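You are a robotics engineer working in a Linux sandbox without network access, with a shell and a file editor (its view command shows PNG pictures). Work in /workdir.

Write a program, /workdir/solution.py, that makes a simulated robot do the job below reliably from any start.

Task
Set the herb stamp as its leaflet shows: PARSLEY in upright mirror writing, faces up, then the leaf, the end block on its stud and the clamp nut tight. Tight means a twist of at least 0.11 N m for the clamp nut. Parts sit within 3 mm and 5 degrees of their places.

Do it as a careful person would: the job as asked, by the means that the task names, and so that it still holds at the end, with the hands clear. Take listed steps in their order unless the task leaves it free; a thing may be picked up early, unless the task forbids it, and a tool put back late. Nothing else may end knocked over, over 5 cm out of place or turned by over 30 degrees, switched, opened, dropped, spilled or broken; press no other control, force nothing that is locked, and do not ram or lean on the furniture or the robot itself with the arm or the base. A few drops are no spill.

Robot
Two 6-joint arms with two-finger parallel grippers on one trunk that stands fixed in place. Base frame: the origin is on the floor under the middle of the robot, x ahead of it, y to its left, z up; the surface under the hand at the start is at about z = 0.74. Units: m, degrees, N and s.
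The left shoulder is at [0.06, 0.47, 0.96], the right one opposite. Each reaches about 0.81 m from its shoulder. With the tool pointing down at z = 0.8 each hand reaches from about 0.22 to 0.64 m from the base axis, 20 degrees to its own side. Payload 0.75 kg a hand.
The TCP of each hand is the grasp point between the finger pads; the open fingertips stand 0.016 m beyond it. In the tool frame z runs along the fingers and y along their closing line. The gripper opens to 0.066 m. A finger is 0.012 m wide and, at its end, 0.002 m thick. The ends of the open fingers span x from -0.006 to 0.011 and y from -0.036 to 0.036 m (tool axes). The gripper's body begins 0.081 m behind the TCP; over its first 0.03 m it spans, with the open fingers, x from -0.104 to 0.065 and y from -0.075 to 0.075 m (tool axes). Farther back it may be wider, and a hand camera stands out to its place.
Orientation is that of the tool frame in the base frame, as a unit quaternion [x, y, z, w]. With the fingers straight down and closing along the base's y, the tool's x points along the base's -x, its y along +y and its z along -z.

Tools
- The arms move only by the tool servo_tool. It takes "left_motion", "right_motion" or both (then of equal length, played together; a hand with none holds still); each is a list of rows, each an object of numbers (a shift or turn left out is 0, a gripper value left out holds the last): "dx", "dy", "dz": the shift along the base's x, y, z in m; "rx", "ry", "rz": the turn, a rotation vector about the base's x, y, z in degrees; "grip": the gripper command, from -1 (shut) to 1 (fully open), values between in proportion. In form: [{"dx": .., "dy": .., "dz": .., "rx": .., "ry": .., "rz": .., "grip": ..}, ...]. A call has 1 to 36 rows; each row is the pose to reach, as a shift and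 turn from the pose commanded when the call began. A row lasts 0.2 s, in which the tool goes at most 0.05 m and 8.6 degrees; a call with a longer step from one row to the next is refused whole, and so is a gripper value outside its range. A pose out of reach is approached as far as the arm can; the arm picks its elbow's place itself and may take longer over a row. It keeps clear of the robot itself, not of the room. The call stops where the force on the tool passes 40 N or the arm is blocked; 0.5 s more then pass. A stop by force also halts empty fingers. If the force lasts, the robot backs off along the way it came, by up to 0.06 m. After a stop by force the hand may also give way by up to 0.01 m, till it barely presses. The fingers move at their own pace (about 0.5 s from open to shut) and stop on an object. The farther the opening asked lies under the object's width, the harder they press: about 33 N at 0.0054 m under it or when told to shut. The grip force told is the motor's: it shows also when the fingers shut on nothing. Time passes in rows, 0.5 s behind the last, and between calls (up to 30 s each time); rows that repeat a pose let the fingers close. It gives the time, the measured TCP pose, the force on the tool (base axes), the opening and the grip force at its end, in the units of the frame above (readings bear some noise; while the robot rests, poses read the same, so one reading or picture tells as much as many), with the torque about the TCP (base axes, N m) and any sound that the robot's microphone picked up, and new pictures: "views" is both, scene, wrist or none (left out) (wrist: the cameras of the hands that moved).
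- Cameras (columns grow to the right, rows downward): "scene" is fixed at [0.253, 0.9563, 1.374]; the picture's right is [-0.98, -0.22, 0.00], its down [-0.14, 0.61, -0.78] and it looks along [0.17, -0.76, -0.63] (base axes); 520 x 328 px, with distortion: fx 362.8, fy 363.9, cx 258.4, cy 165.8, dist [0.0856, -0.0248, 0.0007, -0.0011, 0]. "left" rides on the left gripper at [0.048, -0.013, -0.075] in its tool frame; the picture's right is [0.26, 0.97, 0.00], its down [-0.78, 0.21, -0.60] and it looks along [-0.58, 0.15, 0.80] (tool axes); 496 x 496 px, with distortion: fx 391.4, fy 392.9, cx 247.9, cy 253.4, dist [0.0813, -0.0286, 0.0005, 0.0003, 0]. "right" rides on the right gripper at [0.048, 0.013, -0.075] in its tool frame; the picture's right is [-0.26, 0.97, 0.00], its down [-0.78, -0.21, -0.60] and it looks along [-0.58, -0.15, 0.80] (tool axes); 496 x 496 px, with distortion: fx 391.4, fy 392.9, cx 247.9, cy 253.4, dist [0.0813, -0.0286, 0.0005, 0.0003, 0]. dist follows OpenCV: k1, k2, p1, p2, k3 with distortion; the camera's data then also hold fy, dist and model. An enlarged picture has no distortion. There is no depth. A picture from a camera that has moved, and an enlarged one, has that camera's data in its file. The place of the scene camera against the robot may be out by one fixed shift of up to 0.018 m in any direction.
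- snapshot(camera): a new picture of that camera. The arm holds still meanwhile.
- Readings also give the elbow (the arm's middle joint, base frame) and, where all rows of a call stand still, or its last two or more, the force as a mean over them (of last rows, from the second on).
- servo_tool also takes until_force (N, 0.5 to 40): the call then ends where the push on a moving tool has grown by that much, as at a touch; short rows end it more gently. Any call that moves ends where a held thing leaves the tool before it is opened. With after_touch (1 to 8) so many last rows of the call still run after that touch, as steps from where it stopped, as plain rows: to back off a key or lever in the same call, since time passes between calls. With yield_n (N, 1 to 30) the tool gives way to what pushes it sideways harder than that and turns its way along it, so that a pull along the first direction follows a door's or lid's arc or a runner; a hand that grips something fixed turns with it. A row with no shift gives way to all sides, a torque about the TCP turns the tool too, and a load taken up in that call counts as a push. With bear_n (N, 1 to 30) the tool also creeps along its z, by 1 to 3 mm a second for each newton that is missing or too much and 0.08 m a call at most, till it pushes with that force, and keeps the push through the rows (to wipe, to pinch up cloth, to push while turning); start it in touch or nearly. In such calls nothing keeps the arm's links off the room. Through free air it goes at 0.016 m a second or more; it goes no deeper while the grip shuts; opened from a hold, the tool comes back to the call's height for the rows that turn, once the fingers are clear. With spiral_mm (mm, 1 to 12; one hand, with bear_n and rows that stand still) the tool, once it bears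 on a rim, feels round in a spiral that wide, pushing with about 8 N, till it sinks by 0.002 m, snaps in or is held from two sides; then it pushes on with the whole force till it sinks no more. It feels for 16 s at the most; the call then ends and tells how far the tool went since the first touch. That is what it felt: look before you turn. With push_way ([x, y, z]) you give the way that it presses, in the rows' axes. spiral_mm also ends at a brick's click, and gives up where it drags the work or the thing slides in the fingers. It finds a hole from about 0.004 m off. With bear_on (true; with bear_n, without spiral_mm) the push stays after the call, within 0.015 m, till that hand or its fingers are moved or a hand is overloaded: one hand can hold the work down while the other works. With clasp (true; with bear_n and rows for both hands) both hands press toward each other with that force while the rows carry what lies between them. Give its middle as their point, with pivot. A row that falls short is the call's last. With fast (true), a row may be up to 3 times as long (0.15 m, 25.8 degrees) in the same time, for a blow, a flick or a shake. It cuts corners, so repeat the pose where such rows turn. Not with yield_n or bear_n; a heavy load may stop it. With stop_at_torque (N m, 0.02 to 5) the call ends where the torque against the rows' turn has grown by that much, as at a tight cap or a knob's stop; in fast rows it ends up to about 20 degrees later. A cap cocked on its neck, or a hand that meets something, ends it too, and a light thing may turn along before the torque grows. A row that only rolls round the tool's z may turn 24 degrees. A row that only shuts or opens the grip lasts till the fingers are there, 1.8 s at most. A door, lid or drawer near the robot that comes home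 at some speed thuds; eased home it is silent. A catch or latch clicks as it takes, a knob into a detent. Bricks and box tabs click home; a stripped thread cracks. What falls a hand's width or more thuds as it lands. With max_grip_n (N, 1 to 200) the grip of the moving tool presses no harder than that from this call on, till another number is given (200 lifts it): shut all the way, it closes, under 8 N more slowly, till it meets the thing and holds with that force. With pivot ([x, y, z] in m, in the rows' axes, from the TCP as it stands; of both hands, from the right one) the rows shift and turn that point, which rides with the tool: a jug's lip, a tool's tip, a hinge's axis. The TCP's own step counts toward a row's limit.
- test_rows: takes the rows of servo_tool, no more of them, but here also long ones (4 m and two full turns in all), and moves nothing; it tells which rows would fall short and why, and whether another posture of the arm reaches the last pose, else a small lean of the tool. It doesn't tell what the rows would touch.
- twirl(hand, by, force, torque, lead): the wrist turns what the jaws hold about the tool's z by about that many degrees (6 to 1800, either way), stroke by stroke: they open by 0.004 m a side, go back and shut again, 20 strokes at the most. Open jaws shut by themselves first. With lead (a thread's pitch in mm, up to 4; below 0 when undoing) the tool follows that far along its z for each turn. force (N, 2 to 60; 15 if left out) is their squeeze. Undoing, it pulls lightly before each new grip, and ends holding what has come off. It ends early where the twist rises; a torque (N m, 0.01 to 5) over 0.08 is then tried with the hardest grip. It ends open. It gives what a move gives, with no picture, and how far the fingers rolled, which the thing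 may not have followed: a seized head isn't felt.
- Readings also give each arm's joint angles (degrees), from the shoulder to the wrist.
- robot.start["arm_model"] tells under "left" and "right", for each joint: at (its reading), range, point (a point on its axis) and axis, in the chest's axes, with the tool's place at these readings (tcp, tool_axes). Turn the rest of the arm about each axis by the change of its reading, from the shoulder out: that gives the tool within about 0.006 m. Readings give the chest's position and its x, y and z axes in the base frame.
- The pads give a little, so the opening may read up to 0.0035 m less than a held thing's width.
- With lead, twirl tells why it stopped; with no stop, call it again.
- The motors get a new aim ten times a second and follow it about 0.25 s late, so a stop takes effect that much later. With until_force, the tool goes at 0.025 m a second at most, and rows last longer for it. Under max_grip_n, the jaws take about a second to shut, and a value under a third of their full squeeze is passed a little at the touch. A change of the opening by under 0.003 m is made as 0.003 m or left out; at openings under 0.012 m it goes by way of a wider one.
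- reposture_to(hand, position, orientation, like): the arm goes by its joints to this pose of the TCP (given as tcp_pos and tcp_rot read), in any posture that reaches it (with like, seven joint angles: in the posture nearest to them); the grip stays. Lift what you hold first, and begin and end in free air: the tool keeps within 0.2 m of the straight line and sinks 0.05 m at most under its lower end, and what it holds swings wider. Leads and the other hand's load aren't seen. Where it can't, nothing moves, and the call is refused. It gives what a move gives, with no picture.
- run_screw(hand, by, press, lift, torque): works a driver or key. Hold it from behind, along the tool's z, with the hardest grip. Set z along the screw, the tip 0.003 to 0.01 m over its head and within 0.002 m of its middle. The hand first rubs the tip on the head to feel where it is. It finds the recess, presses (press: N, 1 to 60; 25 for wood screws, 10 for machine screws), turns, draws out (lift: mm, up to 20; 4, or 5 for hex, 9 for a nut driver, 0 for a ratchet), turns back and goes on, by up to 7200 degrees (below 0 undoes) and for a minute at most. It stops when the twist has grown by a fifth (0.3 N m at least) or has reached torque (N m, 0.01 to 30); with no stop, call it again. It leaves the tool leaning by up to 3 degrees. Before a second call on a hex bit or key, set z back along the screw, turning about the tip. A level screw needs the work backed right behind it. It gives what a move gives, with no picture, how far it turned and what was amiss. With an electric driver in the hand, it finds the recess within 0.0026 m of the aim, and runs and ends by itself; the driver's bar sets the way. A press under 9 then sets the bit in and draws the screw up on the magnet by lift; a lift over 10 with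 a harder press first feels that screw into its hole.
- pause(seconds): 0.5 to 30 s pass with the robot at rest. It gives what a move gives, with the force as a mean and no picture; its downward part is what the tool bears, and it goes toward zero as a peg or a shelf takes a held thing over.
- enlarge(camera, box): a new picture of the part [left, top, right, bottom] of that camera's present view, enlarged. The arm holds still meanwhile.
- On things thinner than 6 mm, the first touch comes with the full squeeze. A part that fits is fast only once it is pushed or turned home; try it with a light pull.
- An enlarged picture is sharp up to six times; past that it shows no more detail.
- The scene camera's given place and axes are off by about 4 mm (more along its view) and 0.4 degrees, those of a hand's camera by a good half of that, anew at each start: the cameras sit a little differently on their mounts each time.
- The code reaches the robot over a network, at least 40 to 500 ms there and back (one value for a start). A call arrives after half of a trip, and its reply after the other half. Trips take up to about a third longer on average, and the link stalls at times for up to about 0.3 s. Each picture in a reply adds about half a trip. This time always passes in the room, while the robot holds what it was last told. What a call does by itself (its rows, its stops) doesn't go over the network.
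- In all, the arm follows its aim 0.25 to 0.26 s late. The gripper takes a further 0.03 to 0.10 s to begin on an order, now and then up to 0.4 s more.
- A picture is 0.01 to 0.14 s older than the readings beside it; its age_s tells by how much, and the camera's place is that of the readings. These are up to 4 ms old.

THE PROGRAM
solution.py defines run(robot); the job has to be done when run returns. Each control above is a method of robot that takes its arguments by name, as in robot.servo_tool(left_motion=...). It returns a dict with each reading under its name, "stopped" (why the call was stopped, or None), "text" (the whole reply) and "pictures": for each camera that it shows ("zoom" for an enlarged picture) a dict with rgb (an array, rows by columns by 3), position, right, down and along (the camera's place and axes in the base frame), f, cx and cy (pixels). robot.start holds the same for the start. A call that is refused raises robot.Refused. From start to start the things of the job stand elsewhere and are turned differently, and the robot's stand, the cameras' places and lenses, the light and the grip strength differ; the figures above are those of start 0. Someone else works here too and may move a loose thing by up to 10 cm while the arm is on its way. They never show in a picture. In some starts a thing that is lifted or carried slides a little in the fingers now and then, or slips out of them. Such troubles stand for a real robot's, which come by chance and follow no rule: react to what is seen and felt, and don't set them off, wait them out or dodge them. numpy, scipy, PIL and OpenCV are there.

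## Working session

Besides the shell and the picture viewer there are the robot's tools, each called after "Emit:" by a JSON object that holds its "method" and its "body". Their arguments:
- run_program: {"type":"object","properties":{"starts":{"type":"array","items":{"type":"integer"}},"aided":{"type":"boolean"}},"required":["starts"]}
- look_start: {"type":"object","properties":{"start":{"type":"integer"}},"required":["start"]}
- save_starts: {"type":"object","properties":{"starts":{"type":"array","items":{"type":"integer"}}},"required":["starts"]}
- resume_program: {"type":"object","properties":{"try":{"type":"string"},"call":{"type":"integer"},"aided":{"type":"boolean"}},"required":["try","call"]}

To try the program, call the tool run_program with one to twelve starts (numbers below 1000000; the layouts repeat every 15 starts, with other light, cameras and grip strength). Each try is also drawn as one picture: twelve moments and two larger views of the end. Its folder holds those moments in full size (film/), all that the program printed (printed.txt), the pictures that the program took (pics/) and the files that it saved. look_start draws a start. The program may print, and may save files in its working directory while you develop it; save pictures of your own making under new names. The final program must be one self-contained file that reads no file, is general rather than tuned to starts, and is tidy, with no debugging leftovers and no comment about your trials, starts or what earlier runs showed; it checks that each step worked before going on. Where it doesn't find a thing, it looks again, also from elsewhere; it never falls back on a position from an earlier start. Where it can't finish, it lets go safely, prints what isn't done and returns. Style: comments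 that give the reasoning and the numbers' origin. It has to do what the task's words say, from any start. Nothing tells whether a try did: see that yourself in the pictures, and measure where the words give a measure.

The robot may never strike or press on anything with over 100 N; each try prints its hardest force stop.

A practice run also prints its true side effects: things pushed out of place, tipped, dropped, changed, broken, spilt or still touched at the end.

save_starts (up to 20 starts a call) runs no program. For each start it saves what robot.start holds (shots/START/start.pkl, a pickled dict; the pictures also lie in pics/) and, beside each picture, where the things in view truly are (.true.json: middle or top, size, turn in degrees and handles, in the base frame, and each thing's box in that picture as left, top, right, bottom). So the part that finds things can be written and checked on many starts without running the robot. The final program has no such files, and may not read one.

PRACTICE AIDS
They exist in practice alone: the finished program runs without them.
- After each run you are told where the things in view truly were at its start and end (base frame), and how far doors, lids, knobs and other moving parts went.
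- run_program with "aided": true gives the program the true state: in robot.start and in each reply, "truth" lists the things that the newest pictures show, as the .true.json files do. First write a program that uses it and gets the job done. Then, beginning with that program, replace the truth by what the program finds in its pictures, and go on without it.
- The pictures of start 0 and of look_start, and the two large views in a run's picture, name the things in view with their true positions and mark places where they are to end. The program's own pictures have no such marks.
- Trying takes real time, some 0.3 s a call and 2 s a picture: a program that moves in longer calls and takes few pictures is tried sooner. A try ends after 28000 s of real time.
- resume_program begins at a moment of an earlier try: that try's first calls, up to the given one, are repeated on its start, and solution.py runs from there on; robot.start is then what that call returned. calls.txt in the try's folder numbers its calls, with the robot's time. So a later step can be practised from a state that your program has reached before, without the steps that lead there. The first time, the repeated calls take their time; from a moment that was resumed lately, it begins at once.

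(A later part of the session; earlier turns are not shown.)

```bash
cd /workdir; cat src/80_plan*
```

```text
# ---------------------------------------------------------------------------------------------
# Planning: how to take a thing, and where to bring it. Costs are rough, in millimetres of way.
# ---------------------------------------------------------------------------------------------

# With the fingers straight down, an arm works well between these distances from its shoulder.
NEAR, FAR = 280.0, 560.0
# Nearer than this, the gripper's body would come close to the robot's stand.
FRONT = 265.0
# The middle of the table in front of the robot, and a radius that takes in all that it can reach.
MIDDLE, WHOLE = np.array([520.0, 100.0, TABLE]), 650.0
# The point between the pads that goes over a thing's middle. It lies toward the pads' far edge,
# so that they don't stand out beyond a block, on the side where its neighbour will be.
PAD = np.array([0.5, 0.0, 10.0])
# The gripper's underside, from the task and the scene camera: rail, camera and motor housing.
BODY = np.array([*itertools.product((-30, 30), (-75, -40, 0, 40, 75), (-81,)),
                 *itertools.product((45, 65), (-25, 0, 25), (-76,)),
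                 *itertools.product((-60, -86, -112), (-25, 0, 25), (-88,))], float)
FINGER = np.array([tip + length * back for length in (0, 8, 16, 28, 45, 70)
                   for tip, back in ((TIP_FAR, BACK_FAR * (1, 4, 1)), (TIP_OUTER, BACK_NEAR))])


def leaning(position, yaw, lean):
    """The tool leant about its closing line; above 0 the fingers point where the camera looks."""
    return tool(position, yaw, turn(EZ * yaw) @ (0, -lean, 0))


def beyond_reach(hand, xy, margin=0.0):
    """How far the points lie outside the ring in which the hand works well."""
    out = np.linalg.norm(xy - hand.shoulder[:2], axis=-1)
    return (np.maximum(out - FAR + margin, 0) + np.maximum(NEAR + margin - out, 0)
            + np.maximum(FRONT + margin - xy[..., 0], 0))


def awkwardness(hand, xy, yaw, margin=0.0):
    """How far a holder that lies so is from where the hand can fill it."""
    along = np.stack([np.cos(np.radians(yaw)), np.sin(np.radians(yaw))], -1)
    total = 0
    for x in (HOLDER.stud_x, 0, HOLDER.channel_x1):
        out = xy + x * along - hand.shoulder[:2]
        roll = np.abs(wrap(yaw - np.degrees(np.arctan2(out[..., 1], out[..., 0]))))
        total = np.maximum(total, beyond_reach(hand, xy + x * along, margin)
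                           + 3 * np.maximum(roll - JOINT_HIGH[5] + 12 + margin / 2, 0))
    return total


class Grasp:
    """A way to take a thing. The closing line is level, and skew to the faces by some degrees,
    by which the thing turns as the fingers shut. It may be shifted along the thing, or fall
    short of its middle."""

    def __init__(self, hand, thing, face, skew, lean, along, short):
        yaw, self.width = face
        self.hand, self.skew, self.lean, self.along = hand, skew, lean, along
        self.opening = min(self.width + 18 + 0.3 * abs(skew), FULL_OPENING)
        heights = thing.box()[:, 2]
        # A tall thing is taken by its upper 18 mm, a low one as deep as the table allows.
        depth = heights.min() + max(np.ptp(heights) - 18, 5.0 if thing.shape is END_BLOCK else 2.5)
        poses = []
        for T in (leaning((0, 0, 0), yaw + skew, lean), leaning((0, 0, 0), yaw, lean)):
            T[:2, 3] = (thing.middle + along * thing.pose[:3, 0] - apply(T, PAD + short * EZ))[:2]
            T[2, 3] = depth - apply(T, [TIP_FAR, TIP_NEAR])[:, 2].min()
            poses.append(T)
        self.approach, self.hold = inverse(thing.pose) @ poses[0], inverse(poses[1]) @ thing.pose
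        self.cost = 1.5 * abs(lean) + 3.0 * abs(skew) + 15 * short

    def pose(self, thing):
        return thing.pose @ self.approach


class Planner:
    def __init__(self, bench, hands):
        self.bench, self.hands = bench, hands
        # Spots that seemed free and were not, and the tool's poses in grasps that failed.
        self.taken, self.failed = [], []

    @staticmethod
    def lookouts(near, radius, height, hands):
        """A few hands and poses at that height, whose views cover the table round a point."""
        cells = Grid((260, -480), (800, 660), 0.05).points(TABLE + 15).reshape(-1, 3)
        cells = cells[np.linalg.norm((cells - near)[:, :2], axis=1) < radius]
        cells = cells[np.min([np.linalg.norm((cells - hand.shoulder)[:, :2], axis=1) for hand in hands], 0) < 745]
        choices, covers = [], []
        for hand in hands:
            clear = cv2.erode(hand.clear_of_fingers(FULL_OPENING), disc(25), borderValue=0)
            for bearing, out, roll, lean in itertools.product(range(-90, 91, 10), range(240, 600, 50),
                                                              range(-50, 51, 25), (-20, -5, 10)):
                T = leaning(hand.shoulder * (1, 1, 0) + turn(EZ * bearing) @ (out, 0, height), bearing + roll, lean)
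                if 240 < T[0, 3] < 600 and flat_distance(T[:3, 3], near) < radius + 250 and hand.spare(T) > 3:
                    view = View(None, hand.f, hand.centre, T @ hand.mount, clear)
                    far = np.linalg.norm(cells - view.eye, axis=1)
                    choices.append((hand, T))
                    covers.append(view.shows(cells) & (far < 430) & (view.eye[2] - cells[:, 2] > 0.7 * far))
        covers, chosen = np.array(covers), []
        while choices and covers.sum(1).max() >= 8:
            best = covers.sum(1).argmax()
            chosen.append(choices[best])
            covers = covers & ~covers[best]
        # The right hand goes first, and each works from the middle toward its own side.
        return sorted(chosen, key=lambda pair: (pair[0].shoulder[1], pair[1][1, 3] * pair[0].shoulder[1]))

    def obstacles(self, *but):
        return cv2.dilate(self.bench.floor.heights(self.bench.known(*but)), disc(1))

    def strain(self, hand, poses, opening, heights):
        """The cost of tight joints and of a gripper close to things; infinite if impossible."""
        spare = hand.spare(poses[0])
        if spare < 1.5 or (spare := min(hand.spare(T) for T in poses)) < 1.5:
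            return np.inf
        outline = np.vstack([BODY, *on_both_fingers(FINGER, opening)])
        points = np.vstack([apply(T, outline) for T in poses])
        if min(apply(T, BODY)[:, 2].min() for T in poses) < TABLE + 8:
            return np.inf
        built = sample(heights, Floor.grid.cells(points))
        overlap = (built > 0) * np.maximum(built + 3 + TABLE - points[:, 2], 0)
        failures = sum(np.linalg.norm(T[:3, 3] - poses[0][:3, 3]) < 15 and
                       angle_between(T[:3, :3] @ (1, 0, 1), poses[0][:3, :3] @ (1, 0, 1)) < 12 for T in self.failed)
        return (8 * max(12 - spare, 0) + 40 * max(6 - spare, 0) + 15 * overlap.max() + 0.3 * overlap.sum()
                + 100 * failures)

    def grasps(self, thing, hands, faces, skews=(0,), leans=(0,), alongs=(0,), shorts=(0,)):
        """The possible grasps, cheapest first. faces are pairs of the camera's yaw and the width."""
        heights, found = self.obstacles(thing), []
        hands = [hand for hand in hands if flat_distance(hand.shoulder, thing.middle) < 770 + max(alongs)]
        for hand, *choices in itertools.product(hands, faces, skews, leans, alongs, shorts):
            grasp = Grasp(hand, thing, *choices)
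            T = grasp.pose(thing)
            grasp.cost += self.strain(hand, [T, backed(T, 20), backed(T, 50), shift(z=52) @ T],
                                      grasp.opening, heights)
            found.append(grasp)
        return sorted((grasp for grasp in found if grasp.cost < np.inf), key=lambda grasp: grasp.cost)

    @staticmethod
    def faces(thing, axes):
        """The yaws at which the fingers close along one of these axes of the thing."""
        if thing.shape is NUT:
            return [(yaw, 2 * NUT.radius) for yaw in range(0, 360, 15)]
        size = thing.shape.high - thing.shape.low
        return [(heading(thing.pose[:3, k]) + side, size[k]) for k in axes for side in (-90, 90)
                if abs(thing.pose[2, k]) < 0.5]

    def setting_grasp(self, thing, hand):
        """The grasp in which a part can be set: straight down, the camera toward the P's end."""
        if not thing.upright:
            return None
        faces = self.faces(thing, [1])[:None if thing.shape is NUT else 1]
        return next(iter(self.grasps(thing, [hand], faces)), None)

    def spots(self, thing, setter, keep_off):
        """Places on the table where the thing may be put down for the setter, and their costs."""
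        cells = Floor.grid.xy[::8, ::8].reshape(-1, 2)
        room = self.bench.floor.room(self.bench.known(thing))[::8, ::8].ravel()
        for point in (*keep_off, *self.taken):
            room = np.minimum(room, np.linalg.norm(cells - point, axis=1) - HOLDER.half_width)
        room = room - np.linalg.norm((thing.shape.high - thing.shape.low)[:2]) / 2
        # The table is known to be there only between the things that lie on it.
        span = [other.middle[1] for other in self.bench.known()]
        good = (room > 10) & (cells[:, 0] > FRONT) & (cells[:, 1] > min(span) - 60) & (cells[:, 1] < max(span) - 20)
        cost = (6 * beyond_reach(setter, cells, 15) + 4 * np.maximum(35 - room, 0)
                + 0.3 * np.linalg.norm(cells - thing.middle[:2], axis=1))
        return cells[good], cost[good]

    @staticmethod
    def rightings(thing, grasp):
        """Turns about the closing line that stand the thing up, and their costs. The last few
        degrees can be left out: a block tips over only from 31 degrees on."""
        if thing.upright:
            return [(0, 0)]
        up = grasp.hold[:3, 2]
        level = turn(EY * -grasp.lean) @ up
        if abs(level[2]) > 0.7:
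            needed = (-90, 90)
        else:
            needed = (heading((-level[2], -level[0])),)
        return [(angle - np.sign(angle) * short, 4 * short) for angle in needed for short in (0, 6, 12)]

    def ferrying(self, thing, setter, keep_off=(), held=None):
        """The grasp and the tool's last pose that best bring a thing upright to the setter, or
        else lay it so that it can be stood up next. held is a grasp that it is in already."""
        faces, leans = self.faces(thing, (0, 1)), range(-45, 56, 5)
        skews = (0,) if thing.shape is NUT else (0, -9, 9, -18, 18)
        grasps = [held] if held else (
            self.grasps(thing, self.hands, faces, skews, leans)
            or self.grasps(thing, self.hands, faces, range(-30, 31, 5), (45, 48, 51, 54, 57), shorts=(0, 3, 6)))
        spots = self.spots(thing, setter, keep_off)
        for turns in (self.rightings, lambda *_: [(0, 0)]):
            ways = [(grasp.cost + extra + 30 * (grasp.hand is not setter), grasp, grasp.lean + angle)
                    for grasp in grasps for angle, extra in turns(thing, grasp) if -46 < grasp.lean + angle < 58]
            best = (np.inf, None, None)
            for way in sorted(ways, key=lambda way: way[0])[:24]:
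                best = self.placing(thing, setter, *way, *spots, best)
            if best[1]:
                break
        return best[1:]

    def placing(self, thing, setter, base, grasp, lean, cells, costs, best):
        """Improves on the best (cost, grasp, last pose) by putting the thing down at that lean."""
        hand, heights = grasp.hand, self.obstacles(thing)
        start = shift(z=52) @ grasp.pose(thing)
        within = np.linalg.norm(cells - hand.shoulder[:2], axis=1) < 590 + HAND * np.sin(np.radians(abs(lean)))
        # All of the best spots are tried, and ever fewer of the worse ones.
        order = np.flatnonzero(within)[np.argsort(costs[within])]
        ranks = np.unique(np.geomspace(1, len(order) + 1, 90, endpoint=False).astype(int))[:len(order)]
        for k, yaw in itertools.product(order[ranks - 1], range(0, 360, 20)):
            cost = base + costs[k] + 0.1 * abs(wrap(yaw - yaw_of(start)))
            if cost >= best[0]:
                continue
            end = standing_at(thing.shape, leaning((0, 0, 0), yaw, lean) @ grasp.hold, cells[k])
            T, bearing = end @ inverse(grasp.hold), setter.bearing(cells[k])
            if end[2, 2] < 0.7:
                # A lying block is easiest to stand up when its face is toward the shoulder.
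                cost += abs(wrap(heading(-end[:3, 2]) - bearing))
            elif thing.shape is not NUT:
                cost += 200 * (abs(wrap(heading(end[:3, 0]) - bearing)) > 140)
            cost += self.strain(hand, [T, backed(T, HOVER), shift(z=52) @ T], grasp.opening, heights)
            if cost < best[0] and hand.passable(start, shift(z=52) @ T):
                best = (cost, grasp, T)
        return best

    def dragging(self, setter):
        """The best grasp and path to bring the holder toward where the setter can fill it, and
        the parts that lie in the way."""
        holder = self.bench.holder
        xy, yaw = holder.pose[:2, 3], heading(holder.pose[:3, 0])
        steps = np.arange(-320, 321, 16.0)
        moves = np.array(list(itertools.product(steps, steps, range(-60, 61, 12))))
        cost = (np.linalg.norm(moves * (1, 1, 1.5), axis=1)
                + 10 * awkwardness(setter, xy + moves[:, :2], yaw + moves[:, 2], 15))
        moves, cost = moves[np.argsort(cost)[:4000]], np.sort(cost)[:4000]
        # Points along the holder's middle line, for each move and each stage of it.
        stages = np.r_[xy, yaw] + moves[:, None] * np.linspace(0, 1, 13)[:, None]
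        along = np.stack([np.cos(np.radians(stages[..., 2])), np.sin(np.radians(stages[..., 2]))], -1)
        swept = stages[:, :, None, :2] + np.linspace(-90, 90, 10)[:, None] * along[:, :, None]
        loose = [part for part in self.bench.parts if part.pose is not None and not part.in_place]
        room = self.bench.floor.room(self.bench.known(holder, *self.bench.parts))
        lack = np.maximum(HOLDER.half_width + 8 - sample(room, Floor.grid.cells(swept)), 0)
        cost = cost + 60 * (lack.max((1, 2)) - lack[0, 0].max()) + 10 * lack[:, -1].max(1)
        blocking = []
        for part in loose:
            gaps = np.linalg.norm(swept[..., None, :] - np.vstack([part.box()[::2, :2], part.middle[:2]]), axis=-1).min((2, 3))
            blocking.append(gaps.min(1) < np.minimum(HOLDER.half_width + 10, gaps[:, 0] - 1))
            cost = cost + 160 * blocking[-1]
        grasps = self.grasps(holder, self.hands, self.faces(holder, [1]), (0,), range(-20, 51, 10),
                             (-55, -25, 0, 30, 60, 88))
        heights, best = self.obstacles(holder, *self.bench.parts), (np.inf, None, None, None)
        for k in np.argsort(cost)[:1500]:
            path = [frame(turn(EZ * stage[2]), (*stage[:2], holder.pose[2, 3])) for stage in stages[k]]
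            sideways = abs(unit(moves[k, :2]) @ holder.pose[:2, 1]) + abs(moves[k, 2]) / 60
            for grasp in grasps[:40]:
                # Taken far from its middle and pulled sideways, the holder prises the fingers open.
                total = cost[k] + grasp.cost + (0.2 + 1.5 * sideways) * abs(grasp.along)
                if total < best[0] and grasp.hand.spare(path[-1] @ inverse(grasp.hold)) > 1.5:
                    tools = [pose @ inverse(grasp.hold) for pose in path[::3]]
                    total += self.strain(grasp.hand, tools + [backed(tools[-1], 55)], grasp.width, heights)
                    if total < best[0] and grasp.hand.passable(*tools):
                        best = (total, grasp, path, [part for part, blocks in zip(loose, blocking) if blocks[k]])
        return best


def standing_at(shape, pose, xy, level=TABLE):
    """The pose, shifted so that the shape's middle is over xy and its lowest corner at that level."""
    low = apply(pose, corners(shape.low, shape.high))[:, 2].min()
    return shift(*(xy - middle_of(shape, pose)[:2]), level - low) @ pose
```

```bash
cd /workdir; cat src/90_job*
```

```text
# ---------------------------------------------------------------------------------------------
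# Looking about, and handling things
# ---------------------------------------------------------------------------------------------

class Worker:
    def __init__(self, robot):
        self.hands = [Hand(robot, side) for side in ("left", "right")]
        self.bench, self.calibration = Bench(), Calibration(self.hands)
        self.planner = Planner(self.bench, self.hands)

    def park(self, hand):
        """Takes the hand out of the other's way and out of its sight."""
        place = tool((260, np.sign(hand.shoulder[1]) * 600, HIGH), 0)
        if np.linalg.norm(hand.pose[:3, 3] - place[:3, 3]) > 40:
            hand.travel(place)

    def travel(self, hand, target, opening=None):
        for other in self.hands:
            if other is not hand:
                self.park(other)
        hand.travel(target, opening)

    def look_over(self, near, radius, height, hands=None):
        """Pictures that together show the table within radius of that point."""
        shots = []
        for hand, pose in self.planner.lookouts(near, radius, height, hands or self.hands):
            self.travel(hand, pose, FULL_OPENING)
            shots.append((hand, hand.shoot()))
        return shots

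    def calibrate(self, shots):
        for hand, shot in shots:
            view = hand.develop(shot)
            for fit in self.bench.standing(view):
                self.calibration.add(view, fit, self.bench.blocks[fit.shape.name])
        if shots and self.calibration.sightings:
            self.calibration.solve()

    def more_landmarks(self, hand):
        """A hand that has seen too few blocks to know its tilt also looks at the nearest ones."""
        places = sorted(self.calibration.places.values(), key=lambda place: flat_distance(place, hand.shoulder))
        if not places or np.diag(hand.offset_doubt)[3:5].max() < 0.9 ** 2:
            return []
        return self.look_over(np.mean(places[:4], axis=0), 190, HIGH, [hand])

    def survey(self, height):
        """Finds everything on the table. The first time, it also calibrates cameras and arms."""
        bench, shots = self.bench, self.look_over(MIDDLE, WHOLE, height)
        if bench.floor is None:
            for hand in self.hands:
                hand.calibrate_camera([shot for taker, shot in shots if taker is hand])
            self.calibrate(shots)
            for hand in self.hands:
                self.calibrate(self.more_landmarks(hand))
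        views = [hand.develop(shot) for hand, shot in shots]
        for name in bench.in_pockets:
            bench.find(bench.blocks[name], views, MIDDLE, WHOLE, (False,))
        loose = [thing for thing in (bench.holder, *bench.parts) if not thing.in_place]
        # All that stands is found first, so that none of it is taken for something fallen.
        for fallen in (False, True):
            # Fallen blocks look alike, so one that was seen lying keeps its name while it lies there.
            loose = [thing for thing in loose if not (fallen and thing.pose is not None and not thing.upright
                                                      and bench.find(thing, views, thing.middle, 30, (True,)))]
            loose = [thing for thing in loose if not bench.find(thing, views, MIDDLE, WHOLE, (fallen,))]
            for thing in loose:
                thing.lost = True
        bench.floor = Floor(views, bench.known())

    def seek(self, thing):
        """Looks for a thing round where it was, and then all over the table."""
        print("Looking for the", thing.name)
        if thing.pose is not None:
            for radius, height in ((130, HIGH - 25), (200, HIGH)):
                views = [hand.develop(shot) for hand, shot in self.look_over(thing.middle, radius, height)]
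                if self.bench.find(thing, views, thing.middle, radius):
                    return
        for height in (HIGH - 25, HIGH + 15):
            self.survey(height)
            if not thing.lost:
                return
        raise Defeat(f"the {thing.name} is nowhere to be seen")

    def watch(self, hand, thing, radius, view=None):
        """Looks at the thing from where the hand is."""
        screens = [(hand.held.shape, hand.pose @ hand.hold)] if hand.held else []
        if not self.bench.follow(view or hand.look(), thing, radius, screens):
            thing.lost = True
            raise Trouble(f"the {thing.name} is not where it was")

    def watch_again(self, hand, thing, radius, view=None):
        """The same, for a move that was planned on the thing's being within radius of its place."""
        before = thing.pose
        self.watch(hand, thing, radius, view)
        if np.linalg.norm(apply(before, thing.corners) - thing.box(), axis=1).max() > 2 * radius:
            raise Trouble(f"the {thing.name} lies otherwise than it seemed to")

    def take(self, thing, grasp):
        hand = grasp.hand
        self.planner.failed.append(grasp.pose(thing))
        self.travel(hand, backed(grasp.pose(thing), HOVER), grasp.opening)
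        self.watch_again(hand, thing, 12)
        hand.go(backed(grasp.pose(thing), 30), grasp.pose(thing), pace=12)
        self.watch_again(hand, thing, 5)
        hand.close_in(grasp.pose(thing), (6 if thing.shape is HOLDER else 1.6, 2.5, 2.0))
        hand.shut()
        give = grasp.width - hand.opening
        if not -3.0 < give < 3.8:
            raise Trouble(f"the fingers missed the {thing.name}")
        if isinstance(thing.shape, Block):
            hand.give = give
        # Across its flutes, the clamp nut is up to 0.9 mm narrower; a thumb nut is 2 mm wider than it.
        if thing.shape is NUT and give < hand.give - 0.7:
            self.bench.note_thumb_nut(thing.pose)
            thing.lost = True
            raise Trouble("that was a thumb nut")
        self.planner.failed.pop()
        # The fingers have turned the thing square and pushed it into the middle.
        place = apply(inverse(hand.pose), thing.pose[:3, 3]) * (1, 0, 1) + grasp.hold[:3, 3] * EY
        hand.held, hand.hold, hand.grasp = thing, frame(grasp.hold[:3, :3], place), grasp

    def look_at_held(self, hand, must_show=True):
        """Measures how the thing sits in the fingers, where it may have slid or turned."""
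        thing, view = hand.held, hand.look()
        if hand.empty:
            raise Trouble(f"the {thing.name} has slipped out")
        axes = np.kron(np.eye(2), hand.pose[:3, :3])
        slack = axes @ np.diag(np.square([4, 0.7, 4, 0.7, 8, 0.7])) @ axes.T
        for pitches in ((0,), (-15, 15, -30, 30, -50, 50, -70, 70)):
            pivots = [hand.pose @ frame(turn(EY * pitch), PAD) @ shift(*-PAD) for pitch in pitches]
            fit = max((track(view, thing.model, pivot @ hand.hold, slack, 10) for pivot in pivots),
                      key=lambda fit: fit.support * fit.borne_out)
            if fit.borne_out and fit.support > 0.65:
                hand.hold = inverse(hand.pose) @ fit.pose
                return view
        if must_show:
            raise Trouble(f"the {thing.name} can't be made out in the fingers")
        return view

    def let_go(self, hand):
        thing, hand.held = hand.held, None
        thing.pose = settled(thing.shape, hand.pose @ hand.hold)
        hand.back_off(hand.grasp.opening)

    def put_down(self, hand, place):
        thing, planned = hand.held, place @ inverse(hand.hold)
        self.travel(hand, hand.raised(planned))
        self.look_at_held(hand, must_show=False)
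        if hand.spare(place @ inverse(hand.hold)) < 1.5:
            place = standing_at(thing.shape, planned @ hand.hold, middle_of(thing.shape, place)[:2])
        for _ in range(2):
            hand.go(shift(z=-0.5) @ place @ inverse(hand.hold), pace=10)
            above = (hand.pose @ hand.hold)[2, 3] - place[2, 3]
            if above < 3:
                break
        if above > 6:
            self.planner.taken.append(place[:2, 3])
            raise Trouble(f"something lies where the {thing.name} was to go")
        self.let_go(hand)
        if thing.model is BARE_BLOCK:
            # Only now can its glyph be read, and that from above.
            thing.lost = True
        else:
            self.watch(hand, thing, 8)


# ---------------------------------------------------------------------------------------------
# The job
# ---------------------------------------------------------------------------------------------

class Job(Worker):
    # The nut's strokes use the last joint's range, but for 10 degrees at each end.
    stroke_end = JOINT_HIGH[5] - 10
    # The twist aimed at, about half of what makes the fingers slip, and the least that will do:
    # the task's 0.11 N m and the reading's noise.
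    full_twist, least_twist = 0.22, 0.15

    def __init__(self, robot):
        super().__init__(robot)
        self.setter, self.checked = None, False

    def awkward(self, hand):
        return awkwardness(hand, self.bench.holder.pose[:2, 3], heading(self.bench.holder.pose[:3, 0]))

    def choose_setter(self):
        """The hand that does the setting is the one for which the least has to be moved."""
        def toil(hand):
            drag = self.planner.dragging(hand)[0] if self.awkward(hand) > 0 else 0
            return 0.4 * drag + 100 * sum(beyond_reach(hand, part.middle[:2]) > 25 for part in self.bench.parts)
        self.setter = min(self.hands, key=toil)

    def ferry(self, thing, keep_off=()):
        """Brings a part to a free spot, upright and turned so that the setter can take it."""
        grasp, end = self.planner.ferrying(thing, self.setter, keep_off)
        if grasp is None:
            raise Defeat(f"the {thing.name} is out of reach")
        self.take(thing, grasp)
        self.put_down(grasp.hand, end @ grasp.hold)

    def bring_holder(self):
        """The holder is too heavy to lift at arm's length, so it is drawn over the table."""
        holder, (_, grasp, path, in_the_way) = self.bench.holder, self.planner.dragging(self.setter)
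        if grasp is None:
            raise Defeat("the holder is out of reach")
        for part in in_the_way:
            self.ferry(part, [apply(pose, (x, 0, 0))[:2] for pose in path for x in range(-100, 101, 20)])
        self.take(holder, grasp)
        hand, rise = grasp.hand, shift(z=holder.pose[2, 3] - path[0][2, 3] + 0.5)
        self.checked = False
        hand.go(*[rise @ pose @ inverse(hand.hold) for pose in path[2::2]], pace=10)
        self.let_go(hand)
        self.watch(hand, holder, 12)

    def inspect(self):
        """Looks over the stamp. A part that isn't seen in its place is looked at from elsewhere."""
        hand, bench = self.setter, self.bench
        doubtful = [part for part in bench.parts if part.in_place]
        for x, radius in ((-55, 12), (-100, 5), (20, 5)):
            lookout = bench.holder.pose @ tool((x, 0, 105), 0)
            if hand.spare(lookout) > 1.5:
                self.travel(hand, lookout, FULL_OPENING)
                view = hand.look()
                self.watch(hand, bench.holder, radius, view)
                doubtful = [part for part in doubtful if not bench.sits(view, part)]
                if not doubtful:
                    break
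        self.checked = True
        if doubtful:
            # Whatever was set after it has to come out again.
            for part in bench.parts[bench.parts.index(doubtful[0]):]:
                part.lost, part.in_place = part in doubtful, False
            raise Trouble(f"the {doubtful[0].name} is not in its place")

    # --- Putting parts in. Poses are the held part's, in the holder's axes. ---

    def hold_at(self, *places, **options):
        hand = self.setter
        hand.go(*[self.bench.holder.pose @ place @ inverse(hand.hold) for place in places], **options)
        return self.held_at()

    def held_at(self):
        return (inverse(self.bench.holder.pose) @ self.setter.pose @ self.setter.hold)[:3, 3]

    def line_up(self, place, tolerance):
        """Carries the held part over the holder and lowers it to that pose. Part and holder are
        measured in the same picture, so the arm's errors drop out."""
        hand, holder = self.setter, self.bench.holder
        self.travel(hand, hand.raised(holder.pose @ place @ inverse(hand.hold)))
        self.watch_again(hand, holder, 8, self.look_at_held(hand))
        if angle_between(hand.hold[:3, 2], -EZ) > 14:
            raise Trouble(f"the {hand.held.name} has turned in the fingers")
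        self.hold_at(place, pace=12)
        self.watch_again(hand, holder, 3, self.look_at_held(hand))
        hand.close_in(holder.pose @ place @ inverse(hand.hold), tolerance)

    def set_block(self, block):
        """The channel leaves 0.4 mm a side, less than the arm is sure of. So the block goes in
        aslant: its low edge first, then sideways against the wall, then upright. That is done
        7 mm short of its place; it is then slid up against the row."""
        def place(x, y, z, roll=0):
            return block.seat @ frame(turn(EX * roll), (x, y, z))

        depth = HOLDER.rim - HOLDER.floor
        self.line_up(place(-7, 1.8, depth + 4, 6), (2.5, 1.2, 2.0))
        self.hold_at(place(-7, 1.8, depth - 1.5, 6), pace=3, touching=True)
        for sweep in (2.0, 4.0):
            self.hold_at(place(-7, -sweep, depth - 2.5, 6), place(-7, -sweep, 3, 3), place(-7, 0, 0.5),
                         pace=2, touching=True)
            self.look_at_held(self.setter)
            if self.held_at()[2] < HOLDER.floor + depth / 2:
                self.hold_at(place(3.5, 0, 0.5), pace=3, touching=True)
                return
        raise Trouble(f"the {block.name} stays on the rim")

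    def set_on_stud(self, part):
        """The hole leaves under a millimetre. If the part lands on the stud's top, it is rubbed
        round on it in growing circles, pressed by the arm's springiness, till it sinks."""
        entry = shift(*part.seat[:2, 3], HOLDER.stud_top)
        self.line_up(shift(z=3) @ entry, (0.8, 0.8, 2.0))
        pressed = shift(z=-4.5) @ entry
        for radius in (0, 1.0, 1.6, 2.4, 3.2):
            circle = [shift(*turn(EZ * angle) @ (radius, 0, 0)) @ pressed for angle in range(0, 361, 45) if radius]
            miss = self.hold_at(*circle, pressed, pace=0.9 if radius else 2, touching=True) - entry[:3, 3]
            # The nut sinks 3 mm before its thread begins.
            if miss[2] < -1.8:
                return
            pressed = shift(*np.clip(-miss[:2], -2.5, 2.5)) @ pressed
        raise Trouble(f"the {part.name} doesn't go on the stud")

    def set_end_block(self, part):
        """It is let down till the fingertips meet the rim; the stud guides it the rest of the way."""
        self.set_on_stud(part)
        for twists in ((0,), (2, -2, 0), (4, -4, 0)):
            places = [shift(z=2.5) @ part.seat @ frame(turn(EZ * twist)) for twist in twists]
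            if self.hold_at(*places, pace=3, touching=True)[2] < HOLDER.rim - 1:
                return
        raise Trouble("the end block stays on the rim")

    def set_part(self, part, grasp):
        hand = self.setter
        self.take(part, grasp)
        self.checked = False
        if part.shape is NUT:
            # It is round, so it can go on with the camera looking along the holder.
            hand.hold[:3, :3] = DOWN
            self.set_on_stud(part)
            part.pose, hand.held = shift(*apply(hand.pose, hand.hold[:3, 3])), None
            self.tighten()
            return
        (self.set_end_block if part.shape is END_BLOCK else self.set_block)(part)
        self.let_go(hand)
        part.in_place = True

    # --- The nut ---

    def grip_nut(self):
        """Takes the nut on its stud in line with the last joint, the fingertips 5 mm over the end block."""
        hand, nut = self.setter, self.bench.nut
        self.watch(hand, nut, 5)
        if not self.bench.on_stud(nut):
            raise Trouble("the clamp nut is off its stud")
        height = (self.bench.holder.pose @ nut.seat)[2, 3] + 5 + TIP_NEAR[2]
        target = tool((*nut.pose[:2, 3], height), yaw_of(hand.pose)) @ shift(x=-1)
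        hand.close_in(target, (1.3, 2.0, 1.8))
        hand.shut()
        if hand.opening < 2 * NUT.radius - 5:
            raise Trouble("the fingers missed the clamp nut")

    def tighten(self):
        """Runs the nut down, which takes 6.4 turns. The fingers open only a little between the
        strokes, so that they pass the leaf."""
        hand, nut, opening, idle = self.setter, self.bench.nut, 2 * NUT.radius + 12, []
        for _ in range(16):
            if not hand.roll(self.stroke_end, sink=2.0, stop_at_torque=0.15):
                idle.append(hand.twist)
            elif self.nut_gap() > 2.5:
                # It binds before it is down, so it is undone by that stroke.
                hand.roll(-self.stroke_end, sink=-2.0)
            elif self.twist_home(np.median(idle or [0.06])):
                hand.back_off(opening)
                nut.in_place = True
                return
            hand.grip(opening)
            hand.roll(-self.stroke_end, sink=-2.0)
            self.grip_nut()
        raise Trouble("the clamp nut doesn't come tight")

    def nut_gap(self):
        """How far the nut is above the end block."""
        self.watch(self.setter, self.bench.nut, 3)
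        return self.bench.nut.pose[2, 3] - (self.bench.holder.pose @ self.bench.nut.seat)[2, 3]

    def twist_home(self, idle):
        """After a stop the wrist turns back a little, so the last twist is made in small steps and
        measured. idle is the reading that the joint's own friction gives."""
        hand, most = self.setter, 0.0
        for _ in range(14):
            roll = hand.backward(hand.command)[5] + 1.5
            if roll > JOINT_HIGH[5] or hand.roll(roll) or hand.empty:
                return False
            most = max(most, hand.twist - idle)
            if most > self.full_twist:
                break
        print(f"The clamp nut took a twist of {most:.2f} N m")
        return most > self.least_twist

    def tighten_again(self):
        hand = self.setter
        self.travel(hand, backed(tool(self.bench.nut.middle, heading(self.bench.holder.pose[:3, 0])), HOVER),
                    2 * NUT.radius + 12)
        self.watch(hand, self.bench.nut, 8)
        hand.go(tool(self.bench.nut.middle + 14 * EZ, yaw_of(hand.pose)), pace=12)
        self.checked = False
        self.grip_nut()
        self.tighten()

    # --- The whole ---

    def step(self):
        """Does the next thing that is to be done, and tells whether there was any."""
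        bench = self.bench
        lost = next((thing for thing in (bench.holder, *bench.parts) if thing.lost), None)
        part = next((part for part in bench.parts if not part.in_place), None)
        if lost:
            self.seek(lost)
        elif self.setter is None:
            self.choose_setter()
        elif self.awkward(self.setter) > (10 if part is bench.parts[0] else 30):
            self.bring_holder()
        elif not self.checked:
            self.inspect()
        elif part is None:
            return False
        elif bench.on_stud(bench.nut):
            if part is not bench.nut:
                raise Defeat(f"the nut is on, but the {part.name} is not in its place")
            self.tighten_again()
        elif stray := bench.stray(part):
            self.ferry(stray)
        elif (grasp := self.planner.setting_grasp(part, self.setter)) and grasp.cost < 150:
            self.set_part(part, grasp)
        else:
            self.ferry(part)
        return True

    def recover(self):
        """Empties the hands and takes them up from the table."""
        for hand in self.hands:
            thing = hand.held
            if thing and hand.empty:
                thing.pose, thing.lost, hand.held = hand.pose @ hand.hold, True, None
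                self.checked = False
            elif thing is self.bench.holder:
                self.let_go(hand)
                thing.lost = True
            elif thing:
                end = self.planner.ferrying(thing, self.setter, held=hand.grasp)[1]
                self.put_down(hand, thing.pose if end is None else end @ hand.grasp.hold)
            if apply(hand.pose, TIP_FAR)[2] < CARRY - 8:
                hand.back_off(min(max(hand.opening, 24) + 14, FULL_OPENING))

    def work(self):
        """Without mishaps the job takes about 35 steps."""
        troubles = 0
        for _ in range(100):
            try:
                if troubles:
                    self.recover()
                if self.bench.floor is None:
                    self.survey(HIGH)
                elif not self.step():
                    return
                troubles = 0
            except Trouble as trouble:
                print("Trouble:", trouble)
                troubles += 1
                if troubles > 7 or sum(hand.bumps for hand in self.hands) > 4:
                    raise Defeat(str(trouble)) from trouble
        raise Defeat("too much went wrong")

    def withdraw(self):
        for _ in range(3):
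            try:
                self.recover()
                for hand in self.hands:
                    self.park(hand)
                return
            except Trouble as trouble:
                print("Trouble:", trouble)


def run(robot):
    job = Job(robot)
    try:
        job.work()
        print("The stamp is set and the clamp nut is tight.")
    except Defeat as defeat:
        print(f"Not done, as {defeat}. Still to be set:",
              ", ".join(part.name for part in job.bench.parts if not part.in_place))
    job.withdraw()
```

```bash
cd /workdir; cat dev/trailer.py build.py dev/pl1.py dev/ctx.py dev/sm.sh dev/tr.sh dev/ed.py dev/replay.py
```

```text
# ===== development harness (not part of the final program) =====
import os, pickle, sys, time, traceback, functools
RESUME = None
class _Rec:
    def __init__(s, robot, replay=()):
        s.r, s.replay, s.log, s.truth = robot, list(replay), [], {}
        s.Refused = getattr(robot, 'Refused', RuntimeError)
        s.start = s.take('start', {}, s.replay.pop(0)[2] if s.replay else robot.start)
    def take(s, name, kw, r):
        s.log.append((name, kw, r)); s.time = r.get('time_s') or getattr(s, 'time', 0)
        for t in r.get('truth') or []: s.truth[t['name']] = t
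        if r.get('stopped'): _say('STOP', r['stopped'][:110])
        return {k: v for k, v in r.items() if k != 'truth'}
    def __getattr__(s, name):
        def f(**kw):
            if s.replay:
                n, k, r = s.replay.pop(0)
                assert n == name, (n, name)
            elif s.r is None: raise SystemExit('end of log')
            else: r = getattr(s.r, name)(**kw)
            return s.take(name, kw, r)
        return f
_D = dict(depth=0, rec=None, out=None, dir='.')
def _fmt(x):
    if isinstance(x, Thing): return x.name
    if isinstance(x, Hand): return x.side
    if isinstance(x, Grasp): return 'grasp(%s w%.0f lean%d skew%d along%d cost%.0f)' % (x.hand.side, x.width, x.lean, x.skew, x.along, x.cost)
    if isinstance(x, np.ndarray) and x.shape == (4, 4):
        if x[2, 2] < -0.3: return '[%.1f %.1f %.1f|y%.1f l%.1f]' % (*x[:3, 3], yaw_of(x), angle_between(x[:3, 2], -EZ))
        return '[%.1f %.1f %.1f|%.1f %.1f %.1f]' % (*x[:3, 3], *Rotation.from_matrix(x[:3, :3]).as_euler('xyz', degrees=True))
    if isinstance(x, np.ndarray): return np.array2string(x, precision=1, suppress_small=True, threshold=12)
    if isinstance(x, float): return '%.2f' % x
    if isinstance(x, (list, tuple)): return '(' + ' '.join(map(_fmt, x)) + ')' if len(x) < 6 else '(%d)' % len(x)
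    return type(x).__name__ if isinstance(x, View) else str(x)
def _say(*a):
    rec = _D['rec']
    _D['out'].write('%4d %s%s\n' % (len(rec.log) - 1 if rec else 0, ' ' * _D['depth'], ' '.join(map(_fmt, a)))); _D['out'].flush()
def _true(thing):
    for n, t in _D['rec'].truth.items():
        if n in (thing.name, 'stamp ' + thing.name, thing.name + ' block', 'letter %s block' % thing.name.lower()):
            return 'true %s y%.0f t%.0f' % (np.round(np.array(t['centre']) * 1000).astype(int), t['yaw'], t['tilt'])
    return ''
def _trace(cls, name, after=None, before=True):
    f = getattr(cls, name)
    @functools.wraps(f)
    def g(self, *a, **k):
        if before: _say(name, *a, *k.values())
        _D['depth'] += 1
        try:
            r = f(self, *a, **k)
            try:
                if after: after(self, r, *a, **k)
            except Exception as e: _say('HOOK', name, repr(e))
            return r
        finally: _D['depth'] -= 1
    setattr(cls, name, g)
def _overlay(view, fit, screens, tag):
    p = close_up(view, fit.shape, fit.pose); z = 2
    im = cv2.resize(np.clip(p.rgb[..., ::-1], 0, 255).astype(np.uint8), None, fx=z, fy=z, interpolation=cv2.INTER_CUBIC)
    e, _ = seen_edges(p, fit.shape, fit.pose, max(fit.shape.step, 3 / p.scale_at(fit.pose[:3, 3])), screens)
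    for uv, k in zip(p.project(apply(fit.pose, e[:, :3])), e[:, 9]):
        cv2.circle(im, tuple(np.round(((uv + 0.5) * z - 0.5) * 4).astype(int).tolist()), 4, [(0, 255, 0), (255, 0, 255), (255, 255, 0), (0, 255, 255), (255, 0, 0), (0, 128, 255), (0, 0, 255)][int(k)], -1, cv2.LINE_AA, 2)
    im = im[::-1, ::-1].copy(); cv2.putText(im, '%s %.2f' % (tag, fit.support), (4, 18), 0, 0.6, (0, 255, 0), 2)
    cv2.imwrite('%s/fits/%s.jpg' % (_D['dir'], tag), im)
_track, _run = track, run
def track(view, shape, pose, slack, radius, screens=()):
    fit = _track(view, shape, pose, slack, radius, screens); d = inverse(pose) @ fit.pose
    _say('track', shape.name, 'sup %.2f seen %.2f' % (fit.support, fit.seen), 'd', d, '->', fit.pose)
    _overlay(view, fit, screens, '%04d_%s' % (len(_D['rec'].log) - 1, str(shape.name).replace(' ', '')))
    return fit
def print(*a, **k):
    _say('PRINT', ' '.join(map(str, a)))
    if not str(a[0]).startswith(('Trouble', 'Looking', 'The clamp')): __import__('builtins').print(*a, **k)
for _c in (Worker, Job):
    for _n in [n for n, f in vars(_c).items() if callable(f) and n[0] != '_' and n not in ('park', 'travel', 'hold_at', 'step', 'work', 'awkward', 'held_at', 'watch', 'watch_again', 'look_at_held', 'calibrate')]: _trace(_c, _n)
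_trace(Worker, 'watch', lambda s, r, hand, thing, *a, **k: _say('seen', thing.name, thing.middle, 'y%.1f' % heading(thing.pose[:3, 0]), _true(thing)), False)
_trace(Worker, 'look_at_held', lambda s, r, hand, **k: _say('hold', inverse(frame(DOWN)) @ hand.hold, 'w%.1f' % hand.opening, 'at', hand.pose @ hand.hold, _true(hand.held)), False)
_trace(Job, 'held_at', lambda s, r: _say('rel', inverse(s.bench.holder.pose) @ s.setter.pose @ s.setter.hold), False)
_trace(Bench, 'sits', lambda s, r, view, part: _say('sits', part.name, bool(r)), False)
_trace(Worker, 'calibrate', lambda s, r, *a: [_say('offsets', h.side, h.offsets, np.sqrt(np.diag(getattr(h, 'offset_doubt', np.eye(6))))) for h in s.hands], False)
_trace(Worker, 'survey', lambda s, r, *a: [_say(t.name, 'None' if t.lost else t.middle, '' if t.lost else 'y%.0f up%.1f' % (heading(t.pose[:3, 0]), t.pose[2, 2]), _true(t)) for t in [s.bench.holder, *s.bench.parts]], False)
_trace(Worker, 'seek', lambda s, r, t: _say('found', t.name, t.pose, _true(t)), False)
_F = lambda s: np.array(s.reply[s.side + '_wrist_force'])
_trace(Arm, 'move', lambda s, r, *T, **k: _say('move', s.side[0], T[-1], 'off', s.pose[:3, 3] - T[-1][:3, 3], 'F', _F(s), 'w%.1f' % s.opening), False)
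_trace(Arm, 'roll', lambda s, r, to, **k: _say('roll', float(to), 'at %.1f' % s.joints[5], 'twist', float(s.twist), 'F', _F(s), 'w%.1f' % s.opening), False)
_trace(Arm, 'renew_command', lambda s, r: _say('renewed', s.side, s.pose, s.reply['time_s']), False)
_trace(Arm, 'grip', lambda s, r, o, **k: _say('grip', o, 'w%.1f f%.0f' % (s.opening, s.reply[s.side + '_grasp_force']), s.pose), False)
def run(robot, replay=(), where='.'):
    os.makedirs(where + '/fits', exist_ok=True); _D.update(out=open(where + '/trace.txt', 'w'), dir=where); t0 = time.time(); c0 = time.process_time()
    if RESUME: replay = pickle.load(open(RESUME[0] + '/log.pkl', 'rb'))[:RESUME[1] + 1]
    rec = _D['rec'] = _Rec(robot, replay)
    try: _run(rec)
    except Exception: _say(traceback.format_exc()); print('CRASH', traceback.format_exc().strip().split('\n')[-1][:150])
    finally:
        if robot is not None:
            rec.snapshot(camera='scene'); pickle.dump(rec.log, open('log.pkl', 'wb'))
        print('calls %d sim %.0f real %.0f cpu %.0f' % (len(rec.log), rec.time, time.time() - t0, time.process_time() - c0))
"""python build.py [dev [RUN CALL]] : writes solution.py from src/"""
import glob,sys
s=''.join(open(f).read() for f in sorted(glob.glob('/workdir/src/[0-9]*.py')))
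if sys.argv[1:]:
    t=open('/workdir/dev/trailer.py').read()
    if sys.argv[2:]: t=t.replace('RESUME = None','RESUME = (%r, %d)'%(glob.glob('/workdir/runs/%s*'%sys.argv[2])[0],int(sys.argv[3])))
    s+=t
compile(s,'solution.py','exec'); open('/workdir/solution.py','w').write(s); print(s.count('\n'),'lines')
from sv5 import *
import json
def truth_bench(k):
    """bench from the truth of layout k"""
    T={}
    for f in glob.glob(f'/workdir/shots/{k}/pics/*.true.json')+glob.glob(f'/workdir/shots/{k}/*.true.json'):
        j=json.load(open(f)); 
        for t in (j if isinstance(j,list) else j.get('things',j.get('truth'))): T[t['name']]=t
    B=Bench(); F=Floor.__new__(Floor); F.bare=np.ones(F.grid.xy.shape[:2],np.uint8); B.floor=F; all_={t.name:t for t in [*B.blocks.values(),B.holder,B.end_block,B.nut]}
    for name,t in T.items():
        s=shape_of(name); c=np.array(t['centre'])*1000
        if s is not None and s.name in all_:
            th=all_[s.name]; th.pose=true_pose(t); th.lost=False
            if t['tilt']>45: th.pose=frame(turn(EZ*t['yaw']),(c[0],c[1],0))@resting(s,EX if c[2]<750 else EY)
        else:
            h=np.array(t['size'])*500+5; m=np.zeros(F.bare.shape,np.float32); paint(m,F.grid.cells(corners(-h,h)@turn(EZ*t['yaw']).T+c),1); F.bare[m>0]=0
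    return B
def picture(B,extra=()):
    G=Floor.grid; im=np.dstack([np.clip(255-B.floor.heights(B.known())*5,0,255).astype(np.uint8)]*3).copy()
    for y in(470,-470): cv2.circle(im,tuple(G.cells((60,y)).astype(int).tolist()),int(FAR*G.scale),(255,200,0),1)
    for a,b,c in extra: cv2.line(im,tuple(G.cells(a).astype(int).tolist()),tuple(G.cells(b).astype(int).tolist()),c,2)
    return np.rot90(im)[:,::-1][:,40:600].copy()
if __name__=='__main__':
  ims=[]; start=pickle.load(open('/workdir/shots/0/start.pkl','rb')); H=[Hand(Fake(start),s) for s in('left','right')]
  for k in map(int,sys.argv[1:]):
    B=truth_bench(k); P=Planner(B,H); t0=time.time(); o=[]; ex=[]
    for h in H:
        aw=awkwardness(h,B.holder.pose[:2,3],heading(B.holder.pose[:3,0])); r=P.dragging(h) if aw>0 else (0,None,None,[])
        n=sum(beyond_reach(h,p.middle[:2])>25 for p in B.parts if p.pose is not None); o.append((0.4*r[0]+100*n,h,r,n))
    _,h,r,n=min(o,key=lambda x:x[0]); txt='%d %s costs %s ferries %d'%(k,h.side,[round(x[0]) if x[0]<1e9 else None for x in o],n)
    if r[1] is not None:
        txt+=' drag by %s lean %d along %d way %s awk %.0f'%(r[1].hand.side,r[1].lean,r[1].along,[p.name for p in r[3]],awkwardness(h,r[2][-1][:2,3],heading(r[2][-1][:3,0])))
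        ex+=[(apply(p,(-103,0,0)),apply(p,(103,0,0)),(0,0,255) if i==3 else (150,150,255)) for i,p in enumerate(r[2][3::3])]
    txt+=' t %.0f'%(time.time()-t0); t0=time.time(); old=B.holder.pose
    if r[1] is not None: B.holder.pose=r[2][-1]
    for p in B.parts:
        if p.pose is None: txt+=' (%s?)'%p.name; continue
        g=P.setting_grasp(p,h)
        if g is None or g.cost>150:
            g,T=P.ferrying(p,h); c=g.cost if g else 0
            if g is None: txt+=' %s:NONE'%p.name; continue
            e=middle_of(p.shape,T@g.hold); txt+=' %s:%s%d/%d%s'%(p.name[:4],g.hand.side[0],g.lean,c,'!' if beyond_reach(h,e[:2])>20 else '')+('' if p.upright else '(up %.2f)'%(T@g.hold)[2,2]); ex.append((p.middle,e,(0,160,0)))
    B.holder.pose=old; print(txt,'t %.0f'%(time.time()-t0)); ims.append(picture(B,ex))
  mont(ims,3,f'/workdir/tmp/m{sys.argv[1]}.png')
"""helpers: replay a run up to a call, keeping the job and all views"""
import glob,sys,pickle,os,io,contextlib
sys.path.insert(0,'/workdir/dev')
exec(compile(''.join(open(f).read() for f in sorted(glob.glob('/workdir/src/[0-9]*.py')))+open('/workdir/dev/trailer.py').read(),'/workdir/solution.py','exec'))
from mont import mont
from builtins import print as say
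def load(run): return pickle.load(open(glob.glob('/workdir/runs/%s*'%run)[0]+'/log.pkl','rb'))
class Fake:
    Refused=RuntimeError
    def __init__(s,start): s.start=start
def shots_of(L,hands):
    out={}
    for i,(n,k,r) in enumerate(L):
        for h in hands:
            if n=='servo_tool' and h.side in r.get('pictures',{}):
                h.read(r); rgb=r['pictures'][h.side]['rgb'].astype(np.float32)
                out[i]=(h,(np.clip(cv2.remap(rgb,*h.straighten,cv2.INTER_CUBIC),0,255),h.joints,h.opening))
    return out
def prepared(run):
    """job with calibrated hands, and a function for the view of each call"""
    L=load(run); _D.update(out=open(os.devnull,'w'),dir='/workdir/tmp/re'); _D['rec']=type('R',(),dict(log=[0],truth={}))()
    job=Job(Fake(L[0][2])); S=shots_of(L,job.hands); f='/workdir/tmp/cal_%s.pkl'%run
    first=[i for i in S if S[i][0].forward(S[i][1][1])[2,3]>940]; first=[i for k,i in enumerate(first) if i==sorted(S)[k]]
    if os.path.exists(f):
        for h,v in zip(job.hands,pickle.load(open(f,'rb'))): h.mount,h.gains,h.offsets=v
    else:
        for h in job.hands: h.calibrate_camera([S[i][1] for i in first if S[i][0] is h])
        job.calibrate([S[i] for i in first]); pickle.dump([(h.mount,h.gains,h.offsets) for h in job.hands],open(f,'wb'))
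    return job,L,first,lambda i:S[i][0].develop(S[i][1])
def truth_at(L,i):
    T={}
    for n,k,r in L[:i+1]:
        for t in r.get('truth') or []: T[t['name']]=t
    return T
def drawn(view,fit,tag='',screens=()):
    _overlay(view,fit,screens,'x'); im=cv2.imread('/workdir/tmp/re/fits/x.jpg'); cv2.putText(im,tag,(4,50),0,0.9,(0,255,255),2); return im
fmt=_fmt; D=_D
#!/bin/bash
# sm.sh RUNPREFIX : one line per step
for d in /workdir/runs/$1*; do echo "== $(basename $d)"; grep -E "^ *[0-9]+ +(PRINT|STOP|HOOK)|^ *[0-9]+ (set_part|ferry|bring_holder|tighten_again)|^ *[0-9]+  ferry" $d/trace.txt | sed -E 's/ grasp.*//; s/ +/ /g; s/ PRINT//; s/ set_part/ +/; s/Trouble: (the )?/!/; s/ \([0-9]+\)$//' | cut -c1-${2:-60} | tr '\n' ';' | sed 's/; /;/g' | cut -c1-${3:-1500}; echo; done
#!/bin/bash
# tr.sh RUN from to
d=$(ls -d /workdir/runs/$1* | head -1); [ $1 = re ] && d=/workdir/tmp/re
awk -v a=$2 -v b=$3 '$1>=a && $1<=b' $d/trace.txt | cut -c1-${4:-170}
import os; os.chdir('/workdir')
import glob
def P(n): return glob.glob('/workdir/src/%s*.py'%n)[0]
def sub(n,a,b,count=1):
    s=open(P(n)).read(); assert a in s,(n,a); open(P(n),'w').write(s.replace(a,b,count))
def cut(n,a,b,new=''):
    s=open(P(n)).read(); i=s.index(a); j=s.index(b,i+1) if b else len(s); open(P(n),'w').write(s[:i]+new+s[j:])
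"""python replay.py RUN : runs the present sources against that run's log; trace in /workdir/tmp/re"""
import glob,sys,pickle
exec(compile(''.join(open(f).read() for f in sorted(glob.glob('/workdir/src/[0-9]*.py')))+open('/workdir/dev/trailer.py').read(),'/workdir/solution.py','exec'))
run(None,pickle.load(open(glob.glob('/workdir/runs/%s*'%sys.argv[1])[0]+'/log.pkl','rb')),'/workdir/tmp/re')
```

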